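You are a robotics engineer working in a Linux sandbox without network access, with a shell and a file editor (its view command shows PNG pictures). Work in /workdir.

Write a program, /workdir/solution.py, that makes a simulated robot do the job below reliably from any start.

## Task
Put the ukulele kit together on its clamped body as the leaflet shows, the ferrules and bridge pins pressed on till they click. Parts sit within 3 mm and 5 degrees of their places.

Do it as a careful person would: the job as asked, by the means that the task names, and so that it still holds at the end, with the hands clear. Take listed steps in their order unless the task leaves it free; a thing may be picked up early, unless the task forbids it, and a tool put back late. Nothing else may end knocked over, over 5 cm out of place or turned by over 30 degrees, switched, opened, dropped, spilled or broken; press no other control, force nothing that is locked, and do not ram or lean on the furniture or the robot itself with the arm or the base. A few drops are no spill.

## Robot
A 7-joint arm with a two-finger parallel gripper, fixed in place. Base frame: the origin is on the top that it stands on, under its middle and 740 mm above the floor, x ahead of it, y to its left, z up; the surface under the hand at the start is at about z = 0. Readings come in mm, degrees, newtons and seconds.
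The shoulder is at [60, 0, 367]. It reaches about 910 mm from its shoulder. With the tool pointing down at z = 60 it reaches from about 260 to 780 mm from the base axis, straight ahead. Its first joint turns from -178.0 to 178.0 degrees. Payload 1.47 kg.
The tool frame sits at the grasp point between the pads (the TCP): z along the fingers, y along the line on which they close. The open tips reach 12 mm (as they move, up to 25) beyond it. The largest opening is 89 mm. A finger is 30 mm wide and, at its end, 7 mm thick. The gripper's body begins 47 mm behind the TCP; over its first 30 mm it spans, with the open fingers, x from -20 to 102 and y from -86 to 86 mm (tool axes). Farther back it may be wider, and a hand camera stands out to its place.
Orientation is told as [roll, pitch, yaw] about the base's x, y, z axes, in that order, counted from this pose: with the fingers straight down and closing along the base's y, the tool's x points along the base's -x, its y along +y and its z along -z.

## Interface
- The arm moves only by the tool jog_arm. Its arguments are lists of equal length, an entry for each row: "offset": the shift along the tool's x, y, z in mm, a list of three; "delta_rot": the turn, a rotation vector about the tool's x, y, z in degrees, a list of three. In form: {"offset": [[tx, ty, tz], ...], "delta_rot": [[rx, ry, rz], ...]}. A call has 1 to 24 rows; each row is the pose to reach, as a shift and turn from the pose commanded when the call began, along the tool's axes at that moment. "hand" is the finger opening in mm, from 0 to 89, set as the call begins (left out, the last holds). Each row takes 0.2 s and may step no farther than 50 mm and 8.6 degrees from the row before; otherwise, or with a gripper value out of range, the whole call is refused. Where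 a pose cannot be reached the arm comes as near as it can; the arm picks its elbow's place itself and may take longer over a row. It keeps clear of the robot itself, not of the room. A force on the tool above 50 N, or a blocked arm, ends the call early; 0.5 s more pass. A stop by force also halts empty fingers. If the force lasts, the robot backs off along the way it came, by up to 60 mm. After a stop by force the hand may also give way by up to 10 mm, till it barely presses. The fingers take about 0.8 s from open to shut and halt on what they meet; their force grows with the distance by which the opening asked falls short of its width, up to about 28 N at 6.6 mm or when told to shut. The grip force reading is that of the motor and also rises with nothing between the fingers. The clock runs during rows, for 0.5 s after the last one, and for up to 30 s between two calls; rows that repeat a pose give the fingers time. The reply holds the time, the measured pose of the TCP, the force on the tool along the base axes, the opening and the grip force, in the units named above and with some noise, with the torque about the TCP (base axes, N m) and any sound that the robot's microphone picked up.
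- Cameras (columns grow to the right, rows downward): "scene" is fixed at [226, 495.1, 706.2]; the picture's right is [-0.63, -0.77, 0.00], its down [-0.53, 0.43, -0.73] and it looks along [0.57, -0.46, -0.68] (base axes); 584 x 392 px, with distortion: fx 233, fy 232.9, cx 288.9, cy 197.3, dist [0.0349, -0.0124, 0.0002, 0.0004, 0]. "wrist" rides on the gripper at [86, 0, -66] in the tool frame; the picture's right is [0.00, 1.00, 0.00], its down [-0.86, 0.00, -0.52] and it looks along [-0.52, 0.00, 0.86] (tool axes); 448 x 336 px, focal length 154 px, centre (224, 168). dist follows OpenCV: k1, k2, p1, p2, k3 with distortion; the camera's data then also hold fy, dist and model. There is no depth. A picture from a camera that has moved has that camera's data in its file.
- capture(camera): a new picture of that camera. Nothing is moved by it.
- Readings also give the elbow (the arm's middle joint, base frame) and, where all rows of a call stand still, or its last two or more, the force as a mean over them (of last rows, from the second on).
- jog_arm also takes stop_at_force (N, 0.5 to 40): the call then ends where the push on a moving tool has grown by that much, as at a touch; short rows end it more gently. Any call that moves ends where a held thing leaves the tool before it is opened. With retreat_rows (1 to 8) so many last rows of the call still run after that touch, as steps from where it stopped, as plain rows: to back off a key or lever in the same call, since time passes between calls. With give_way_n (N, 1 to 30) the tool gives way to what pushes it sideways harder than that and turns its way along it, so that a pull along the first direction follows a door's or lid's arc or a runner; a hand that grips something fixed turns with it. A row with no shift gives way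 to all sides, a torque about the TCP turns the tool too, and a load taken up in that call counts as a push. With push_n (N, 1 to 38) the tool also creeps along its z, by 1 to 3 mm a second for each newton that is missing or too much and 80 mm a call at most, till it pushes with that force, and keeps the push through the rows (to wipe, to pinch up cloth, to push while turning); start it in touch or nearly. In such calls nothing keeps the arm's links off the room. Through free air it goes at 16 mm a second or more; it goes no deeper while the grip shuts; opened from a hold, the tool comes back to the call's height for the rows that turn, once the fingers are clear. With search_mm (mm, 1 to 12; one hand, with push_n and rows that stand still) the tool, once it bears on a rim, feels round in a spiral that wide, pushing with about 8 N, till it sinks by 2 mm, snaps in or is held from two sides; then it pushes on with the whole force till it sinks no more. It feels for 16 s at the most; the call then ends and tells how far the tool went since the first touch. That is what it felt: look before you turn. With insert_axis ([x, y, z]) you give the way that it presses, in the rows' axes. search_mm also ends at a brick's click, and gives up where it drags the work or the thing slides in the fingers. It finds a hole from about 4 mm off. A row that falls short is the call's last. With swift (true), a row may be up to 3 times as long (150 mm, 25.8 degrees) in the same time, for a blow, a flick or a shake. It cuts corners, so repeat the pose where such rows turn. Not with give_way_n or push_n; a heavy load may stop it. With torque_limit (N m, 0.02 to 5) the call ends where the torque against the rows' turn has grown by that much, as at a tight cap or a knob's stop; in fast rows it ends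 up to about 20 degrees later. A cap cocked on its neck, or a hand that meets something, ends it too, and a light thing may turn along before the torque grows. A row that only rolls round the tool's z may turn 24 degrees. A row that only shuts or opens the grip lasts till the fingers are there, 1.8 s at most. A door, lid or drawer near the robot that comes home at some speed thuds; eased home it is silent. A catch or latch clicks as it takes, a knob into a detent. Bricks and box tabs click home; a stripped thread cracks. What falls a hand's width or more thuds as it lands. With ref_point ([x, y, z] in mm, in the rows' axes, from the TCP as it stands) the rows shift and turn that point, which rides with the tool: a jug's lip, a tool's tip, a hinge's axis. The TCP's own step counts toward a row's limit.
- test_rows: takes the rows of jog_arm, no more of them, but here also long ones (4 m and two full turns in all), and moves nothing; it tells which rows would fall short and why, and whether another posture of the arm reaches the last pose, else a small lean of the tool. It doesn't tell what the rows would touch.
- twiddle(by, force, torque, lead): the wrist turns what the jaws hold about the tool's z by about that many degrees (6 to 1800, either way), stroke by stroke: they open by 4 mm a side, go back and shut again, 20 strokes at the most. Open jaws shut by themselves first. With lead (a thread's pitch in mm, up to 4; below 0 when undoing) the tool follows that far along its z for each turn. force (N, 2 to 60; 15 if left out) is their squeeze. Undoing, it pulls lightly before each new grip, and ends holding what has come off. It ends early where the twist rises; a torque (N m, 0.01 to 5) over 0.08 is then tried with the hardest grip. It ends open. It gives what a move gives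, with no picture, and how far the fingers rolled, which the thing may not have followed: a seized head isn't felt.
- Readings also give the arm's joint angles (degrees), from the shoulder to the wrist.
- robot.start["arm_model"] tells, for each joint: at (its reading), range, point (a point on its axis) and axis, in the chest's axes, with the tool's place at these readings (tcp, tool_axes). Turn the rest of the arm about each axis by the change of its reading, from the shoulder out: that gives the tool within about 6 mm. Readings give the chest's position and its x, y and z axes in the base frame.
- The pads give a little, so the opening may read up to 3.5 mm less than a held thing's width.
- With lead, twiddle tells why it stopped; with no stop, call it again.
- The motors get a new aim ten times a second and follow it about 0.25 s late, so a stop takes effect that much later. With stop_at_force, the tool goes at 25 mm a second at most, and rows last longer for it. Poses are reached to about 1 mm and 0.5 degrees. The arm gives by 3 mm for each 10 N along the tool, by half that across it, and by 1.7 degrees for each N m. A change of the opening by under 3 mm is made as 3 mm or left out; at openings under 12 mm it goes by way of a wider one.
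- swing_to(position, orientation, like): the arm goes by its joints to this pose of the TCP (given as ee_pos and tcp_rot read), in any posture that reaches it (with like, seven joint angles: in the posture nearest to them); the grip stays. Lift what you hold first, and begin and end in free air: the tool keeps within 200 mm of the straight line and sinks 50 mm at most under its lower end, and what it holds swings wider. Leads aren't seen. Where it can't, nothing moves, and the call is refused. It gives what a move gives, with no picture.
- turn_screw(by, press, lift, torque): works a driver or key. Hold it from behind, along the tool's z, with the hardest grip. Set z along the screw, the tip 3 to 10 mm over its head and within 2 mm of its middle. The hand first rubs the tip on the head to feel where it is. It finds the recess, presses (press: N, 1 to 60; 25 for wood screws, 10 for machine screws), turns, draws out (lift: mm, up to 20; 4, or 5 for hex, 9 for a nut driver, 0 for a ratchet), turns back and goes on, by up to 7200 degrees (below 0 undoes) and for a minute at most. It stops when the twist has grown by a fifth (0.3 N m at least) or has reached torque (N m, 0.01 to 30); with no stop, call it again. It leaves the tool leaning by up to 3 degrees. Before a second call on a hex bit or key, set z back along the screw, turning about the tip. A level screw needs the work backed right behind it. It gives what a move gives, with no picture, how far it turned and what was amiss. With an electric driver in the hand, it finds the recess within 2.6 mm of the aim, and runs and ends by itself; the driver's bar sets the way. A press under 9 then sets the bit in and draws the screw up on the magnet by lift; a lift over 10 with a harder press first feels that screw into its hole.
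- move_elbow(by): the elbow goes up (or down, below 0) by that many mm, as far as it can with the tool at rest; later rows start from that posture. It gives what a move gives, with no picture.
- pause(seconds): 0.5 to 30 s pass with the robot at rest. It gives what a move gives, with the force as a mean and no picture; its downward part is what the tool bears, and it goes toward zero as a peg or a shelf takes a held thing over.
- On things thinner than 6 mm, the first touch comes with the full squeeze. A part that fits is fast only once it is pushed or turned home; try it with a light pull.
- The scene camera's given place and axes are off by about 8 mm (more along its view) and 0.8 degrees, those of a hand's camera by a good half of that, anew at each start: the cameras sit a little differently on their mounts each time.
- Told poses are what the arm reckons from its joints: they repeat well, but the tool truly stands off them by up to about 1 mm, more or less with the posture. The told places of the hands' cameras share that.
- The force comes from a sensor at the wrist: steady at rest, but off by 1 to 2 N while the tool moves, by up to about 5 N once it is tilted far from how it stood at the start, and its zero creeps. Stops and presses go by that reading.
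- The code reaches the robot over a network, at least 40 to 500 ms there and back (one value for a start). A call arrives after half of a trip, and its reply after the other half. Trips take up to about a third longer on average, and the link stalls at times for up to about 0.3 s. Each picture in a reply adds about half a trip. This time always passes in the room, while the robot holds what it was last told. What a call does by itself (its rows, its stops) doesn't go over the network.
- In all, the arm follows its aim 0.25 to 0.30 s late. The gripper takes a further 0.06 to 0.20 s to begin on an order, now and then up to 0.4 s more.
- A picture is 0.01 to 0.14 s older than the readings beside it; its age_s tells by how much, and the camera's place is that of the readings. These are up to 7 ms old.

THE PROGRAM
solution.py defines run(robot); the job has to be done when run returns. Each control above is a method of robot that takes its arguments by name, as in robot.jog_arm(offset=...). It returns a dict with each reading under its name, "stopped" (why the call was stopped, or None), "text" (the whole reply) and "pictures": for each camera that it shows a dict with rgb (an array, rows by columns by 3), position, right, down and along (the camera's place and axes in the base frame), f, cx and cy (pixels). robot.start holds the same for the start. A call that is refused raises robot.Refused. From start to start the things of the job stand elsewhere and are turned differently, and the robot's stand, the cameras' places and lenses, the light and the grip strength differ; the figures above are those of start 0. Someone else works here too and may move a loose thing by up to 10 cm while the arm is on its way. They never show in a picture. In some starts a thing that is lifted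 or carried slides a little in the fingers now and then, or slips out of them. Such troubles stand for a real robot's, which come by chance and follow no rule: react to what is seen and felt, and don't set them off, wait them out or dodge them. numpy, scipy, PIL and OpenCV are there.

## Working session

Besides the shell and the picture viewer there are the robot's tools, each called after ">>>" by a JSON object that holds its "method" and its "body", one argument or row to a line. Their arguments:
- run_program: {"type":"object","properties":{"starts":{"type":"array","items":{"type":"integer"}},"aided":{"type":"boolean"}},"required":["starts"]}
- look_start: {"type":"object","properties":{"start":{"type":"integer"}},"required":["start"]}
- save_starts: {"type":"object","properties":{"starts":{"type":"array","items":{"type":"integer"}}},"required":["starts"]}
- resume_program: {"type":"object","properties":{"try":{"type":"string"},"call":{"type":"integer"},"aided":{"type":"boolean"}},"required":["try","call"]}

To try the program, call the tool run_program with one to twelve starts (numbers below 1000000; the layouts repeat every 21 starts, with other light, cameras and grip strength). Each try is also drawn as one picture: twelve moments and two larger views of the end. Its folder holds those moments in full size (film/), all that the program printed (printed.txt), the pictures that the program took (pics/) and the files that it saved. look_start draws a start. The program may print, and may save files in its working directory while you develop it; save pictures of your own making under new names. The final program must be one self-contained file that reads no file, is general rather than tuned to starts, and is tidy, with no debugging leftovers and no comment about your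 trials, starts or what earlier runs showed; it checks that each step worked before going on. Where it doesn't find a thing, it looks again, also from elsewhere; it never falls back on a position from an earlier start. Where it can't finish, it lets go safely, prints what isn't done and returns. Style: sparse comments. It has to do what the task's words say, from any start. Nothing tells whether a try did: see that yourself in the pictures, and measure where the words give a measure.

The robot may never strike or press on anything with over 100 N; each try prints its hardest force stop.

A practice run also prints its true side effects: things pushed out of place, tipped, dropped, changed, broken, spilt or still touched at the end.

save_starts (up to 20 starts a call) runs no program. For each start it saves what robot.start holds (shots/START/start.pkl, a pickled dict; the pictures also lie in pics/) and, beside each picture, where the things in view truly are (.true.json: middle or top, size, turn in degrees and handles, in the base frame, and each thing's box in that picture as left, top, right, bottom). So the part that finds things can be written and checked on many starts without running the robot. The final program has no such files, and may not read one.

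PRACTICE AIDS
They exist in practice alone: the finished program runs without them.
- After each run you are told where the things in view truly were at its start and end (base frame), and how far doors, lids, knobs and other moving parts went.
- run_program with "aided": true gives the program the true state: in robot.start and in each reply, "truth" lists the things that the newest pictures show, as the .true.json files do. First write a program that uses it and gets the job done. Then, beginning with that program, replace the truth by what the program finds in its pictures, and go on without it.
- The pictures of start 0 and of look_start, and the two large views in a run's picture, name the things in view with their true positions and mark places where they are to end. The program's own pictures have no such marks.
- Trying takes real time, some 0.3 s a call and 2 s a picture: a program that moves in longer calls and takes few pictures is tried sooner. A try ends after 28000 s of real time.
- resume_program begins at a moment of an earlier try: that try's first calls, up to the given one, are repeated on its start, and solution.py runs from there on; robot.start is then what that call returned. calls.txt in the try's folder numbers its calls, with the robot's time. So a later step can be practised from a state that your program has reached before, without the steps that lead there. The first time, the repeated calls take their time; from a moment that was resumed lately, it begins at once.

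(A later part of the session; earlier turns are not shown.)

```bash
cd /workdir; ls; ls runs | tail -20; wc -l src/*.py; cat build.sh; cat lg.sh
```

```text
__pycache__
ba.py
body18.pkl
build.sh
dev_survey.py
dev_tail.py
e1.py
ed.py
exp1.py
exp2.py
exp3.py
exp4.py
exp5.py
exp6.py
exp7.py
exp8.py
exp9.py
f1.py
f2.py
f3.py
jig0.pkl
kin.py
lg.sh
lib0.py
lib1.py
meas.py
mont.py
neck18.pkl
o1
o2
off.py
ol.py
pics
res.pkl
runs
sc.py
shots
solution.py
src
src_old1
src_old2
src_old3
src_old4
src_old5
src_old6
start0
t1.py
t10.py
t11.py
t12.py
t13.py
t14.py
t15.py
t16.py
t17.py
t18.py
t19.py
t2.py
t20.py
t21.py
t3.py
t4.py
t5.py
t6.py
t7.py
t8.py
t9.py
t_hand.py
t_lathe.py
v
vis.py
038_start17
038_start2
038_start3
038_start5
038_start7
038_start9
039_start0
039_start5
040_start1
040_start10
040_start11
040_start12
040_start15
040_start16
040_start17
040_start18
040_start19
040_start4
040_start6
040_start8
   176 src/p1_base.py
   333 src/p2_kit.py
    29 src/p2b_steps.py
   275 src/p3_vision.py
   376 src/p4_arm.py
   371 src/p5_job.py
   666 src/p6_job.py
  2226 total
cd /workdir
FILES="src/p1_base.py src/p2_kit.py src/p2b_steps.py src/p3_vision.py src/p4_arm.py src/p5_job.py src/p6_job.py"
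if [ "$1" = final ]; then cat $FILES | grep -v '#DEV' > solution.py
else cat $FILES dev_tail.py > solution.py; echo "ONLY = [${1}]" >> solution.py; echo "${2}" >> solution.py; fi
python3 -m py_compile solution.py && wc -l solution.py
# usage: lg.sh run_start [awk step regex]
sed 's/np.float64//g; s/array//g; s/  */ /g; s/\[ /[/g; s/-0\.00/0/g; s/0\.00/0/g' /workdir/runs/$1/log.txt | cut -c1-${W:-170} | awk -v r="${2:-.}" '/=====/{p=($0~r)} p'
```

```bash
cd /workdir; cat src/p6_job.py
```

```text
# ---------------------------------------------------------------- the job

LEANS, LOW_LEANS = range(-44, 53, 4), range(-44, 65, 4)
TRIAL_SHIFTS = [(0, 0), (-1.1, 0), (1.1, 0), (0, 1.1), (0, -1.1), (0, 0), (-2.2, 0), (2.2, 0), (-1.3, 1.5), (1.3, -1.5)]
NECK_SHIFTS = [(-0.5, 0), (-1, 0.6), (-1, -0.6), (-1.8, 0)]
ATTEMPTS, LIFT = 8, 20
Choice = namedtuple("Choice", "cost grip tool spin way")


def sideways(tool, x, y, z=0.0):
    """The tool pose shifted level along its own x and y, and up."""
    along_y = unit(tool[:3, 1] * (1, 1, 0))
    return at(*(x * np.cross(Z, along_y) + y * along_y + z * Z)) @ tool


def opening_for(grip):
    return min(89.0, max(grip.width + 10, 14))


def tools_for(grips, leans=LEANS):
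    """(cost, grip, tool pose in the part's frame) for each way to apply the grips. A shallow bite slips off."""
    options = []
    for grip in grips:
        for lean in grip.leans[:1] if grip.leans else leans:
            tool, overhang = tool_for(grip, lean)
            if overhang <= (0.6 * grip.depth if grip.depth > 0 else 2.5):
                shallow = np.clip(overhang + 3.8 - grip.depth, 0, overhang) * (grip.depth > 0)
                options.append((grip.cost + abs(lean) / 6 + 2 * shallow, grip, tool))
    return options


class Job(Bench):
    def __init__(self, robot):
        super().__init__(robot)
        self.done = set()
        self.held = self.pinch = None
        self.missed, self.barred = [], []

    def seat(self, step):
        return self.pose_of(step.base) @ step.seat

    # ------------------------------------------------------------ taking a part

    def choose(self, name, grips, seat=None, planned=()):
        """The way to take the part that best suits where it lies and, if given, its seat."""
        (part, pose), options = self.thing(name), []
        for cost, grip, tool in tools_for(grips, LOW_LEANS if seat is None else LEANS):
            placing = 0 if seat is None else strain(seat @ tool)
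            for spin in range(0, 360, part.symmetry):
                pick = pose @ at(yaw=spin) @ tool
                total = cost + placing + strain(pick) + 0.5 * (spin == part.symmetry == 180)
                if total < np.inf and all(gap(pick, other)[0] > 12 or gap(pick, other)[1] > 6 for other in self.barred):
                    roll = abs(polar(pick)[3] - (180 if seat is None else polar(seat @ tool)[3]))
                    again = sum(gap(pick, other)[0] < 15 and abs(pick[:3, 1] @ other[:3, 1]) > 0.8 for other in self.missed)
                    total += min(strain(sideways(pick, -60, 0, 30)), 2) / 4 + roll / 400 + 2 * again
                    options.append((total, grip, tool, spin))
        boxes, best = self.obstacles(name) + list(planned), Choice(np.inf, None, None, 0, Z)
        for total, grip, tool, spin in sorted(options, key=lambda option: option[0]):
            if total >= best.cost:
                break
            hand, pick = hand_cloud(opening_for(grip)), pose @ at(yaw=spin) @ tool
            slanted = name not in self.stock and pick[2, 2] > -0.87
            for way in [Z] + [pick[:3, 2] / pick[2, 2]] * int(slanted):
                ends = [at(*3 * way) @ pick, at(*LIFT * way) @ pick] + ([] if seat is None else [at(z=3) @ seat @ tool])
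                if all(clearance(boxes, hand, end) > 1.2 for end in ends):
                    room = min(clearance(boxes, hand[hand[:, 2] < -25], end) for end in ends)
                    cost = total + 12 * ramp(room, 12, 3)
                    if room > 3 and cost < best.cost and self.arm.can_reach([pick, ends[1]], opening_for(grip)):
                        best = Choice(cost, grip, tool, spin, way)
        if best.grip: note("choose", round(best[0], 2), tuple(best.grip), best.spin, polar(pose @ at(yaw=best.spin) @ best.tool).round(), seat is None or polar(seat @ best.tool).round(), "" if best.way is Z else "slant")  #DEV
        return best

    def peek(self, hover, x, y):
        """A picture from beside the hover pose."""
        shifts = itertools.product((1, 0.6, 0.3), (8, 40, 80), (1, -1) if y else (1,))
        options = [(k / 2, sideways(hover, x * share, y * side, rise)) for k, (share, rise, side) in enumerate(shifts)]
        return [self.arm.look()] if self.visit(options, 6) else []

    def sight(self, name, grip, tool, way):
        """Hovers over the part and measures it from close by."""
        anchor, views = HOLDER.name if name in self.stock else name, []
        for _ in range(3):
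            part, pose = self.thing(name)
            hover, pinch = at(*(grip.depth + 14) * way) @ pose @ tool, apply(pose, (grip.x, grip.y, 0))
            if not views:
                eye = apply(hover, self.arm.mount[:3, 3]) - pinch
                views = self.peek(hover, -np.hypot(*eye[:2]) * (0.4 if length_of(part) > 150 else 0.9), 0)
            try:
                self.travel(hover)
            except Unreachable:
                self.barred.append(pose @ tool)
                raise
            views.append(self.arm.look())
            model, before = self.where[anchor]
            fit = measure(model, self.screened(views, anchor), before, (4,) + FINE, apply(inv(before), pinch))
            note("source", fit.share, views[-1].contrast(model.edges, fit.pose, model.tone), fit.count, delta(before, fit.pose), fit.pose[:3, 3]); keep(name + "_src", views, source=fit.pose, item=pose)  #DEV
            stray = model.name in FALLEN
            if (fit.share < 0.4 or views[-1].contrast(model.edges, fit.pose, model.tone) < 0.1 if stray else
                    fit.share < 0.6 or support(model.edges, views[-1:], fit.pose) < 0.5):
                self.blanks.append(pinch)
                raise Moved(f"the {anchor} is not where it was")
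            spin = wrap(yaw_of(before) - yaw_of(fit.pose)) if model.symmetry < 30 else 0
            if model is ROSETTE:
                spin = carving_angle(views[0], fit.pose)
            self.where[anchor] = model, fit.pose @ at(yaw=spin)
            if gap(self.pose_of(name), pose)[0] < 4:
                break
        pose = self.pose_of(name)
        if name in self.stock:
            spread = (0.5, 0.5, 0.1, 0.1, 0.1, 0.01 if part.symmetry < 180 else 0.5)
            fit = refine(part.edges, self.screened(views, name), pose, spread)
            note("item", fit.share, fit.count, support(part.edges, views[-1:], fit.pose), delta(pose, fit.pose))  #DEV
            if fit.share < 0.5 or support(part.edges, views[-1:], fit.pose) < 0.4:
                self.forget(name, pose[:3, 3])
                raise Trouble(f"the {name} is not in the holder")
            pose = levelled(fit.pose)
        return pose

    def pick(self, name, choice):
        """Takes the part and lifts it."""
        arm, (_, grip, tool, spin, way) = self.arm, choice
        if grip is None:
            raise Unreachable(f"the {name} cannot be reached")
        known = self.stock if name in self.stock else self.where
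        part, place = known[name]
        known[name] = part, place @ at(yaw=spin)
        arm.fingers(opening_for(grip))
        pose = self.sight(name, grip, tool, way)
        arm.settle(at(*(grip.depth + 5) * way) @ pose @ tool, within=0.5, hop=6)
        arm.nudge(pose @ tool, 2, stop_at_force=7)
        if arm.pose[2, 3] > (pose @ tool)[2, 3] + 0.35 and not arm.reading["stopped"]:
            arm.nudge(pose @ tool, 0.5, stop_at_force=5)
        note("at", delta(pose @ tool, arm.pose), arm.force)  #DEV
        if gap(arm.pose, pose @ tool)[0] > 2.2:
            (self.missed if arm.reading["stopped"] else self.barred).append(pose @ tool)
            raise Moved(f"the fingers could not get down to the {name}")
        if part is FALLEN.get(part.name) and depth_of(part) - grip.depth < 1 and arm.touch(4, 2):
            note("floor", self.tip_level() + depth_of(part) - pose[2, 3], arm.force)  #DEV
            pose = at(*pose[:2, 3], self.tip_level() + depth_of(part), yaw_of(pose))
        arm.fingers(0)
        note("closed", arm.width, arm.reading["gripper_force"], arm.force)  #DEV
        if abs(arm.width - grip.width) > 2.5:
            self.missed.append(pose @ tool)
            self.blanks.append(apply(pose, (grip.x, grip.y, 0)))
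            raise Moved(f"the fingers did not get hold of the {name}")
        held = inv(arm.pose) @ pose
        held[1, 3] -= apply(held, (grip.x, grip.y, 0))[1]
        self.forget(name, pose[:3, 3])
        self.lifted.add(name)
        self.pinch = apply(held, (grip.x, grip.y, -grip.depth / 2))
        self.hold(part, held)
        arm.grasp = arm.width
        arm.shift(LIFT * way, 3)

    def hold(self, part, held):
        self.held, self.load = held, moved(held, part.boxes)

    def release(self):
        self.arm.grasp, self.held, self.load = None, None, []
        self.arm.fingers(min(89, max(self.arm.width + 8, 14)))
        self.arm.shift((0, 0, 18), 5)

    def put_down(self, name, part, lean=None):
        """Sets the held part on a free piece of the table. With a lean it is let go tilted, and tips over."""
        arm, boxes, points, options = self.arm, self.obstacles(), self.points(), []
        spots = apply(self.body, [(x, y, -60) for x in range(-480, 401, 30) for y in range(-180, 151, 30)])
        dx, dy, _ = (spots - SHOULDER).T
        costs = (120 / np.clip(box_distance(boxes, spots), 1, 120) + np.abs(np.hypot(dx, dy) - 480) / 120
                 + 2 * ramp(np.abs(np.degrees(np.arctan2(dy, dx))), 50, 80)
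                 + np.linalg.norm(spots - arm.pose[:3, 3], axis=1) / 600
                 + sum(np.linalg.norm(spots - before, axis=1) < 70 for before in self.trail[name]) / 2)
        attitude = inv(self.held) if lean is None else turn(Y * lean) @ DOWN @ at(*-self.pinch)
        regrips = [self.held @ tool_for(grip, *(grip.leans or [0])[:1])[0] for grip in part.grips[:2] if lean is None]
        for k, yaw in itertools.product(np.argsort(costs)[:30], ALL_ROUND):
            tool = at(*spots[k], yaw) @ attitude
            tool[2, 3] += 14 - apply(tool, points)[:, 2].min()
            if box_distance(boxes, apply(tool, [-170 * Z, -247 * Z])).min() > 90:
                options.append((costs[k] + sum(min(strain(tool @ regrip), 3) for regrip in regrips), tool))
        if not self.visit(options, 10):
            raise Trouble(f"there is no room to set the {name} down")
        arm.shift((0, 0, -6), 3, stop_at_force=4)
        arm.touch(18)
        arm.shift((0, 0, 0.5))
        pose = arm.pose @ self.held
        note("put down", polar(arm.pose).round(), pose[:3, 3])  #DEV
        self.trail[name].append(apply(pose, middle_of(part)))
        self.release()

    def ways_out(self, name):
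        """Level shifts that bring the part clear of what stands round it or props it up, the best first."""
        shape, boxes, ways = cloud(self.boxes_of(name), 10), self.obstacles(name), []
        floor = shape[:, 2].min()
        if floor < 25 and box_distance(boxes, shape * (1, 1, 0) + 3 * Z).max() > 0:
            floor = 0
        walls = [Box(b.pose, b.half + 999 * Z * (b.pose[2, 2] > 0.99)) for b in boxes if top_of(b) > floor + 2]
        for heading in yaw_of(self.pose_of(name)) + np.arange(0, 360, 15):
            shifts = np.outer(np.arange(0, 101, 10), at(yaw=heading)[:3, 0])
            ends = self.centre_of(name) * (1, 1, 0) + shifts
            gaps = np.array([[box_distance([b], shape + shift).min() for b in walls] for shift in shifts])
            rubs = np.maximum.accumulate((np.minimum(gaps[0], 1) - gaps).max(1).clip(0))
            blocked = rubs > 5
            if floor > 25:
                blocked[1:] |= box_distance(boxes, ends[1:] + (floor - 5) * Z) > -2
            awkward = np.abs(np.hypot(*(ends - SHOULDER)[:, :2].T) - 450) / 15
            costs = np.arange(11) + 3 * rubs - np.minimum(gaps.min(1), 25) + awkward
            costs[np.maximum.accumulate(blocked)] = np.inf
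            if costs[2] < np.inf:
                ways.append((costs[2:].min(), heading, shifts[2 + costs[2:].argmin()]))
        return [shift for _, _, shift in sorted(ways)]

    def drag(self, name):
        """Draws a part that cannot be gripped into the open, with the fingertips on its top."""
        arm, (part, pose) = self.arm, self.thing(name)
        self.blanks.append(self.centre_of(name))
        self.missed = []
        arm.fingers(0)
        boxes, hand, middle = self.obstacles(name), hand_cloud(0), middle_of(part)
        spots = apply(pose, [middle, *(middle + 0.6 * (np.r_[corner, 0] - middle) for corner in part.outline[:4])])
        taps = [(min(k, 1) + abs(lean) / 20, at(*spot) @ tool_for(Grip(0, 0, 0, yaw, 0, 14 * np.sign(lean)), lean)[0])
                for (k, spot), yaw, lean in itertools.product(enumerate(spots), range(0, 360, 20), (0, 10, -10, 25, -25, 45, 60))]
        taps = [(cost + strain(tool), tool) for cost, tool in taps
                if strain(tool) < np.inf and clearance(boxes, hand, at(z=0.5) @ tool) > 0.8]
        for shift in self.ways_out(name)[:8]:
            if self.visit([(cost, at(z=14) @ tool) for cost, tool in taps if strain(at(*shift) @ tool) < np.inf
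                           and all(clearance(boxes, hand, at(*shift * share + 0.5 * Z) @ tool) > 0.8 for share in (0.5, 1))], 0.5):
                break
        else:
            raise Unreachable(f"the {name} cannot be reached")
        note("drag", shift, polar(arm.aim).round(), pose[:3, 3])  #DEV
        arm.settle(at(z=-6) @ arm.aim, (0, 0, 25), 0.6, 6)
        arm.wait()
        free = arm.force
        arm.touch(16, 2)
        arm.slide(shift, free)
        self.forget(name, self.centre_of(name) + shift)
        self.lifted.add(name)
        arm.shift((0, 0, 25), 5)

    def stand_on_rim(self, name, part):
        """Stands the held part at the soundboard's edge, where the leaning fingers have room below it."""
        arm = self.arm
        self.hold(part, self.held @ side_lie(part))
        below = depth_of(part) + apply(inv(self.held), (-15, 0, tip_depth(arm.width)))[2]
        inset = below / np.tan(np.radians(tilt_of(self.held @ DOWN))) - np.max(part.outline, 0)[0] - 1.5
        places = self.body @ np.array(body_rims()) @ at(-inset, 0, depth_of(part))
        hovers = [self.above(place, 22) for place in places]
        others, points = self.obstacles("body"), self.points()
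        if not self.visit([(strain(at(z=-22) @ hover), hover) for hover in hovers
                           if clearance(others, points, at(z=-22) @ hover) > 5], 3):
            raise Trouble(f"there is no room to stand the {name} up")
        arm.settle(at(z=-18) @ arm.aim, self.held[:3, 3], 0.4)
        keep("fold1" + part.name, [arm.look()], held=self.held)  #DEV
        arm.touch(9, 2)
        pose = levelled(arm.pose @ self.held)
        note("stand", inset, polar(arm.pose).round(), pose[2, 3] - places[0][2, 3], arm.force)  #DEV
        self.release()
        self.where[name] = part, at(*pose[:2, 3], places[0][2, 3], yaw_of(pose))

    def swing_path(self, lean):
        """The tool's poses, in the frame of the soundboard's edge, that turn the held pin upright."""
< truncated lines 263-377 >
... start, part.tone) - 0.12
        needed = max(0.45, min(support(group, [view], start) + 0.2, 0.8) * (part is PIN and not swung))
        if strayed: note("  strayed")  #DEV
        if fit.share > needed and not strayed:
            self.hold(part, frame @ inv(start) @ fit.pose @ inv(frame) @ self.held)
            if part is ROSETTE:
                self.hold(part, self.held @ at(yaw=carving_angle(view, view.tool @ self.held)))
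        return fit.share

    def above(self, seat, height):
        return at(z=height) @ seat @ inv(self.held)

    def proud(self, seat):
        return (self.arm.pose @ self.held)[2, 3] - seat[2, 3]

    def aim_at_seat(self, step):
        """Hovers over the seat and measures it and the held part in the same picture."""
        views = self.peek(self.above(self.seat(step), step.entry + 12), *step.peek)
        if views:
            self.in_hand(step.part, views[0])
        self.travel(self.above(self.seat(step), step.entry + 12))
        views.append(self.arm.look())
        if self.in_hand(step.part, views[-1]) < 0.45 and length_of(step.part) > 60:
            raise Trouble(f"the {step.name} has shifted too far in the fingers")
        base, spread, pivot = self.pose_of(step.base), (1.5, 1.5, 0.7, 0.1, 0.1, 0.3), step.seat[:3, 3]
        fit = refine(step.socket, self.screened(views, step.base), base, spread, pivot=pivot)
        if fit.share < 0.72:
            fit = max([fit] + [refine(step.socket, views, base @ at(x, y), spread, pivot=pivot) for x, y in disc(2.5, 6)[1:]],
                      key=lambda other: other.share)
        note("socket", fit.share, fit.count, fit.doubt[:3], delta(base @ step.seat, fit.pose @ step.seat)); keep(step.name + "_sock", views, held=self.held, base=fit.pose)  #DEV
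        return (fit.pose if fit.share > 0.55 else base) @ step.seat

    def gauge(self, step, seat):
        """Touches the part down beside its socket, to feel the slide that the camera cannot see."""
        arm, start = self.arm, self.above(seat, step.entry + 5)
        aside = (sideways(start, *step.rim) - start)[:3, 3]
        arm.line(at(*aside * np.sign(aside @ seat[:3, 0] + 0.01)) @ start, 4)
        if not arm.touch(11, 2.5):
            raise Trouble(f"the {step.name} is not held as it should be")
        error = self.proud(seat) - step.entry
        note("gauge", error, arm.force)  #DEV
        up, sight, noise = arm.pose[2, :3], self.sight_frame()[:3, 2], np.clip(error, -0.6, 0.8)
        self.hold(step.part, at(*-noise * up - (error - noise) * sight / (up @ sight)) @ self.held)
        arm.shift((0, 0, 6), 3)

    def lower(self, step, seat):
        """Lowers the part in stages, yielding to side forces; False if it does not go in."""
        arm = self.arm
        arm.wait()
        free, clicks = arm.force, arm.clicks
        left, aside, stalls = step.entry + 2.5, seat[:3, 3] - (arm.pose @ self.held)[:3, 3], 0
        for stage in range(14):
            goal = seat.copy()
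            goal[:3, 3] = (arm.pose @ self.held)[:3, 3] + (*aside[:2], -min(8, left + 4))
            arm.nudge(goal @ inv(self.held), 0.8, stop_at_force=3 if step.clicks or not stage else 8)
            arm.wait()
            if length_of(step.part) > 150:
                self.in_hand(step.part, arm.look())
            before, left = left, self.proud(seat)
            note("down", delta(seat, arm.pose @ self.held), (arm.force - free) @ seat[:3, :3])  #DEV
            stalls += 2 if step.part is NECK and left > step.entry - 1.2 else before - left < 1
            if left < 1.4 or stalls == 2 or step.clicks and before - left < 6.5:
                break
            force = (arm.force - free) * (1, 1, 0)
            aside = np.clip(force / 6, -0.5, 0.5) * (np.linalg.norm(force) > 0.6)
        if step.clicks and left > 1.4:
            travel = arm.push(6 if step.part is PIN else 9, free)
            if step.part is PIN and (travel > 0.7 or self.proud(seat) < step.loose) and arm.clicks == clicks:
                arm.push(19, free)
        astray = np.hypot(*(arm.pose @ self.held - seat)[:2, 3]) > 2.6
        return self.proud(seat) < step.loose and not astray or arm.clicks > clicks

    def trial_seats(self, part, seat):
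        """The places to try in turn. Each miss tips the neck or the rosette in the fingers, so they get few."""
        if part is NECK:
            return [seat @ at(x, y) for x, y in NECK_SHIFTS]
        return [sideways(self.above(seat, 0), x - 0.5 * (part is FERRULE), y) @ self.held
                for x, y in TRIAL_SHIFTS[:3 if part is ROSETTE else None]]

    def insert(self, step):
        arm, seat = self.arm, self.aim_at_seat(step)
        if step.rim:
            self.gauge(step, seat)
        for target in self.trial_seats(step.part, seat):
            arm.settle(self.above(target, step.entry + 2.5), self.held[:3, 3])
            note("settled", delta(seat, target)[:2], delta(at(z=step.entry + 2.5) @ seat, arm.pose @ self.held))  #DEV
            if self.lower(step, target):
                self.release()
                self.where[step.name] = step.part, seat
                return
            arm.shift((0, 0, step.entry + 8 - self.proud(seat)), 2)
            self.in_hand(step.part, arm.look())
        raise Trouble(f"the {step.name} would not go in")

    def press(self, step, clicks):
        """Pushes the part home with the fingertips, and checks its height."""
        arm, seat = self.arm, self.pose_of(step.name)
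        arm.fingers(step.presses[0].width)
        hover = at(z=10) @ seat
        if not self.visit([(cost * 1.5, hover @ tool) for cost, _, tool in tools_for(step.presses)], 0.3):
            raise Trouble(f"the {step.name} cannot be pressed")
        arm.settle(arm.aim, (0, 0, 25), 0.35 if step.clicks else 1, 5)
        arm.wait()
        free = arm.force
        arm.touch(14)
        for force in (30, 38) if step.clicks else (6, 22):
            arm.push(force, free)
            height = self.tip_level() - seat[2, 3] + step.presses[0].depth
            note("press", force, arm.width, height)  #DEV
            if (arm.clicks > clicks or height < -3) if step.clicks else height < 1.5:
                break
        if step.part is FERRULE:
            arm.fingers(16)
        arm.shift((0, 0, 45), 9)
        if step.clicks and arm.clicks == clicks:
            raise Trouble(f"the {step.name} did not click")
        if not step.clicks and not -3.5 < height < 2:
            raise Trouble(f"the {step.name} does not sit flush")

    def tip_level(self):
        return apply(self.arm.pose, [(x, 0, tip_depth(self.arm.width)) for x in (15, -15)])[:, 2].min()

    def in_place(self, step, views):
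        """Whether the views show the part in its seat; if so, notes just where."""
        part, seat = step.part, self.seat(step)
        spread = (1, 1, 0.3, 0.1, 0.1, 0.01 if part.symmetry < 180 else 0.5)
        fit = max((refine(part.edges, self.screened(views, step.name), at(z=rise) @ seat, spread)
                   for rise in ((0, 3, 6) if part is PIN else (0,))), key=lambda other: other.share)
        spin = carving_angle(views[-1], fit.pose) if part is ROSETTE else 0
        note("in place", step.name, fit.share, fit.count, delta(seat, fit.pose), spin); keep(step.name + "_done", views, seat=seat)  #DEV
        if fit.share < 0.55:
            return False
        fits = np.hypot(*(fit.pose - seat)[:2, 3]) < 2.3 and abs(spin + wrap(yaw_of(fit.pose) - yaw_of(seat))) < 3.5
        yaw = yaw_of(seat if part is NECK else fit.pose) + spin
        self.where[step.name] = part, seat if step.clicks and fits else at(*fit.pose[:3, 3], yaw)
        return fits

    def inspect(self, step):
        self.arm.fingers(89)
        views = self.look_round(apply(self.seat(step), middle_of(step.part)), 150 + length_of(step.part) / 3, 2)
        return bool(views) and (self.in_place(step, views) or self.in_place(step, views[:1]))

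    def free_hand(self, step):
        """After a mishap: sets down what is still held, and draws the hand back."""
        arm = self.arm
        for _ in range(2):
            if arm.grasp:
                try:
                    arm.shift((0, 0, step.entry + 15), 4)
                    self.put_down(step.name, step.part)
                except Trouble as trouble:
                    note("free hand:", trouble)  #DEV
                    continue
        if arm.grasp:
            arm.touch(arm.pose[2, 3])
        if self.held is not None:
            self.trail[step.name].append(apply(arm.pose @ self.held, middle_of(step.part)))
        self.release()

    def secure(self, step, clicks):
        """Presses the seated part home and checks it."""
        if not (step.clicks and self.arm.clicks > clicks):
            self.press(step, clicks)
        if not step.clicks:
            self.arm.wait()
            if not (self.in_place(step, [self.arm.look()]) or self.inspect(step)):
                raise Trouble(f"the {step.name} is not in its place")
            if (self.pose_of(step.name) - self.seat(step))[2, 3] > 1.4:
                raise Trouble(f"the {step.name} stands proud")
        if step.name in ("neck", "ferrule 4"):
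            self.true_up()

    def true_up(self):
        """The neck has some play in its dovetail. Measures where the head lies, and draws it into line."""
        arm, seat, head = self.arm, self.body @ NECK_SEAT, np.array([-243, 0, HEAD_TOP])
        for count in range(3):
            arm.fingers(89)
            views = self.screened(self.overlook(apply(seat, head), 150), NECK.name)
            fits = [refine(HEAD, views, seat @ at(y=y), (1.5, 2, 0.7, 0.1, 0.1, 0.5), pivot=head)
                    for y in (0, -3, 3, -6, 6) if views]
            fit = max(fits, key=lambda other: other.share, default=None)
            if fit is None or fit.share < 0.6:
                return
            aside = apply(inv(seat) @ fit.pose, head)[1]
            note("head", fit.share, fit.count, delta(seat @ at(*head), fit.pose @ at(*head)), truth_neck(seat))  #DEV
            self.where[NECK.name] = NECK, seat @ at(yaw=np.degrees(aside / head[0]))
            if abs(aside) < 1.2 or count == 2:
                return
            arm.fingers(50)
            hover = at(z=24) @ seat @ at(y=-0.6 * aside * count)
            if self.visit([(cost, hover @ tool) for cost, _, tool in tools_for(NECK_PINCH)], 5):
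                arm.settle(at(z=-24) @ arm.aim)
                arm.fingers(0)
                self.release()

    def near_seat(self, step):
        places = [self.centre_of(step.name)] if step.name in self.where else self.trail[step.name][-1:]
        return any(np.linalg.norm(place - apply(self.seat(step), middle_of(step.part))) < 50 for place in places)

    def take_out(self, step):
        self.pick(step.name, self.choose(step.name, step.part.grips))
        self.arm.shift((0, 0, step.entry), 3)
        self.put_down(step.name, step.part)

    def fit_part(self, step):
        """Fits one part. After a mishap it looks where the part is now, and goes on from there."""
        clicks, troubles, presses = self.arm.clicks, [], 0
        self.missed, self.barred, self.blanks = [], [], []
        while len(troubles) < ATTEMPTS and sum(isinstance(trouble, Missing) for trouble in troubles) < 3:
            try:
                seated = bool(troubles) and self.near_seat(step) and self.inspect(step)
                if seated and presses == 2:
                    self.take_out(step)
                if not seated or presses == 2:
                    presses = 0
                    self.fetch(step, search=bool(troubles) and isinstance(troubles[-1], (Moved, Unreachable)))
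                    self.insert(step)
                presses += 1
                return self.secure(step, clicks)
            except Trouble as trouble:
                note("TROUBLE", trouble); print(step.name, "-", trouble)  #DEV
                troubles.append(trouble)
                self.free_hand(step)
        raise troubles[-1]

    def prepare(self, steps):
        self.arm.shift((0, 0, max(0, 330 - self.arm.pose[2, 3])))
        self.find_body()
        self.calibrate()
        self.survey([NECK, FRETBOARD, BRIDGE, ROSETTE, HOLDER])
        for name, boxes in RESTS.items():
            if name in self.where:
                self.fixtures = self.fixtures + moved(self.pose_of(name), boxes)
        slots = {name: iter(poses) for name, poses in IN_HOLDER.items()}
        self.stock = {step.name: (step.part, next(slots[step.part.name])) for step in steps if step.part.name in slots}

    def make_room(self, steps):
        """Moves those large parts aside that the growing ukulele would shut in."""
        seats, planned = {"body": self.body}, []
        for step in steps:
            name, grips = step.name, any_grips(step.part)
            later = self.choose(name, grips, planned=planned) if planned and name in self.where else None
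            if later and later.cost > 15 and (now := self.choose(name, grips)).cost + 6 < later.cost:
                try:
                    self.pick(name, now)
                    self.put_down(name, step.part)
                except Trouble as trouble:
                    note("TROUBLE", trouble)  #DEV
                    self.free_hand(step)
                with contextlib.suppress(Trouble):
                    self.find(step)
            seats[name] = seats[step.base] @ step.seat
            planned += moved(seats[name], grown(step.part.boxes, 1))

    def assemble(self, steps):
        for step in steps:
            if ONLY and step.name not in ONLY: continue  #DEV
            note("=====", step.name, self.arm.reading["time_s"]); DEV.update(step=step.name, job=self)  #DEV
            self.fit_part(step)
            self.done.add(step.name)

    def check_over(self, steps):
        """Looks once more at the loose parts that nothing covers, and fits again what has shifted."""
        if ONLY: return  #DEV
        note("=====", "check", self.arm.reading["time_s"])  #DEV
        bases = {step.base for step in steps}
        shifted = [step for step in steps if not step.clicks and step.name not in bases and not self.inspect(step)]
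        self.done -= {step.name for step in shifted}
        self.assemble(shifted)
        self.true_up()

    def withdraw(self):
        self.arm.fingers(89)
        self.arm.shift((0, 0, max(0, 260 - self.arm.pose[2, 3])))


def run(robot):
    job, steps = Job(robot), leaflet()
    try:
        job.prepare(steps)
        note("=====", "room", job.arm.reading["time_s"])  #DEV
        job.make_room(steps)
        job.assemble(steps)
        job.check_over(steps)
    except Trouble as trouble:
        print(f"Stopped: {trouble}.")
    with contextlib.suppress(Trouble):
        job.withdraw()
    undone = [step.name for step in steps if step.name not in job.done]
    print(f"Not done: {', '.join(undone)}." if undone else "The ukulele is put together.")
```

```bash
cd /workdir; sed -n 260,380p src/p6_job.py
```

```text
    def swing_path(self, lean):
        """The tool's poses, in the frame of the soundboard's edge, that turn the held pin upright."""
        stages = [(angle, lean) for angle in np.arange(lean, 90.1, 7.5)]
        stages += [(90, less) for less in np.arange(lean - 7.5, -0.1, -7.5)]
        grasp = inv(self.held @ at(*PIN_PIVOT))
        path = [at(yaw=180) @ at(*-apply(turn(Y * angle), PIN_CONTACT) - 6 * Z) @ turn(Y * lean) @ grasp
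                for angle, lean in stages]
        return path + [at(-1) @ path[-1]]

    def swing_upright(self):
        """Bears the held pin against the side of the clamped body, so that it turns between the pads."""
        arm, pivot = self.arm, self.held @ at(*PIN_PIVOT)
        others, points = self.obstacles("body"), self.points()
        for lean in (45, 37.5, 30):
            path = self.swing_path(lean)
            hover = at(2.5, 0, 14) @ path[0]
            rims = [(max(strain(rim @ pose) for pose in path[::3]), rim) for rim in self.body @ np.array(body_rims())]
            if self.visit([(cost, rim @ hover) for cost, rim in rims if cost < np.inf
                           and all(clearance(others, points, rim @ pose) > 5 for pose in path[::3])], 3):
                break
        else:
            raise Trouble("there is no room to turn the pin upright")
        rim = arm.aim @ inv(hover)
        arm.settle(rim @ hover, hop=5)
        arm.nudge(rim @ at(2.5) @ path[0], 2)
        note("fold", lean, polar(arm.pose).round(), arm.reading["joint angles"], arm.force, rim[:3, 0])  #DEV
        arm.force_along([rim @ pose for pose in path])
        self.hold(PIN, pivot @ turn(Y * 90) @ at(*-PIN_PIVOT) @ side_lie(PIN))
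        self.pinch = pivot[:3, 3]
        arm.line(rim @ at(5) @ path[-1], 2)
        arm.shift((0, 0, 22), 4)
        arm.shift(-9 * rim[:3, 0])

    def stands_in_hand(self, step):
        """Whether the swung pin has come upright. If so, reckons its yaw so that the hand has room at its seat."""
        before = self.held
        if self.in_hand(step.part, self.arm.look(), np.arange(-90, 26, 5)) < 0.55 or gap(before, self.held)[1] > 28:
            return False
        boxes, hand, options = self.obstacles(), hand_cloud(self.arm.width + 8), []
        for yaw in range(0, 360, 15):
            tool = at(z=3) @ self.seat(step) @ inv(self.held @ at(yaw=yaw))
            options.append((strain(tool) + 3 * ramp(clearance(boxes, hand, tool), 2.5, 0), yaw))
        self.hold(step.part, self.held @ at(yaw=min(options)[1]))
        return True

    def find(self, step):
        self.arm.fingers(89)
        if step.name in self.lifted and LEAFLET.name not in self.where:
            self.find_leaflet()
        if step.name in self.stock:
            self.find_large(HOLDER)
        elif step.part.name in FALLEN or step.name in self.lifted:
            self.find_stray(step.name, step.part)
        else:
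            self.find_large(step.part)

    def fetch(self, step, search):
        """Gets the part into the hand, held as its seat needs it."""
        name, part = step.name, step.part
        search = search or name not in self.stock or HOLDER.name not in self.where
        for count in range(9):
            if search:
                self.find(step)
            lie, search, aside = self.thing(name)[0], True, False
            choice = self.choose(name, lie.grips, self.seat(step) if lie is part else None)
            if choice.cost > (1e3 if count else 8):
                spare = self.choose(name, any_grips(lie))
                if spare.cost + 4 < choice.cost:
                    choice, aside = spare, True
            if name in self.where and (choice.grip is None or len(self.missed) > 1):
                self.drag(name)
                continue
            self.pick(name, choice)
            if aside:
                self.put_down(name, lie)
            elif lie is part:
                return
            elif part is NUT or part is SADDLE:
                self.stand_on_rim(name, part)
                search = False
            elif choice.grip.leans:
                self.put_down(name, lie, choice.grip.leans[1])
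            else:
                self.swing_upright()
                if self.stands_in_hand(step):
                    return
                self.put_down(name, part)
        raise Trouble(f"the {name} could not be taken the right way up")

    # ------------------------------------------------------------ putting it in

    def sight_frame(self):
        """A frame at the pinch, with z along the camera's line of sight and y along the pads' travel."""
        sight = self.pinch - self.arm.mount[:3, 3]
        return at(*self.pinch) @ turn(Y * np.degrees(np.arctan2(sight[0], sight[2])))

    def in_hand(self, part, view, swings=()):
        """Measures how the part has slid along the pads. A small one shows that only across the line of sight."""
        frame, length, swung = self.sight_frame(), length_of(part), len(swings) > 0
        shaded = part.edges[~part.edges["rim"]] if part is NUT or part is SADDLE else part.edges
        group, start, view.blockers = placed(inv(frame) @ self.held, shaded), view.tool @ frame, view.hand
        spread = ((0.8, 0.3, 0.02, 0.3, 4 if swung else 0.7, 0.3) if length < 60 else
                  (0.5, 0.5, 0.5, 0.6, 0.7, 0.6) if length < 150 else (0.6, 0.5, 0.6, 0.7, 1.5, 0.7))
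        fit = refine(group, [view], start, spread)
        if fit.share < 0.8 or swung:
            slides = itertools.product(np.arange(-5, 5.1, 1 if length < 150 else 1.25),
                                       (0,) if length < 60 else np.arange(-5, 5.1, 2.5),
                                       swings if swung else np.arange(-10, 10.1, 2 if length > 150 else 5) if length > 60 else (0,))
            guesses = [(np.linalg.norm([x, z, swing / 4]), start @ at(x, 0, z) @ turn(Y * swing)) for x, z, swing in slides]
            guesses.sort(key=lambda g: g[0] / 100 - support(group, [view], g[1], 1.1))
            for _, guess in guesses[:3]:
                other = refine(group, [view], guess, spread)
                if other.share > max(fit.share + (0.2 if length < 30 and not swung else 0.08), 0.6):
                    fit = other
        note("in hand", fit.share, fit.count, delta(start, fit.pose)); keep(part.name + "_hand", [view], before=self.held, pinch=self.pinch)  #DEV
        # Edges behind the part can draw the fit away from it; then less of its tone lies within the outline.
        strayed = view.contrast(group, fit.pose, part.tone) < view.contrast(group, start, part.tone) - 0.12
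        needed = max(0.45, min(support(group, [view], start) + 0.2, 0.8) * (part is PIN and not swung))
        if strayed: note("  strayed")  #DEV
        if fit.share > needed and not strayed:
```

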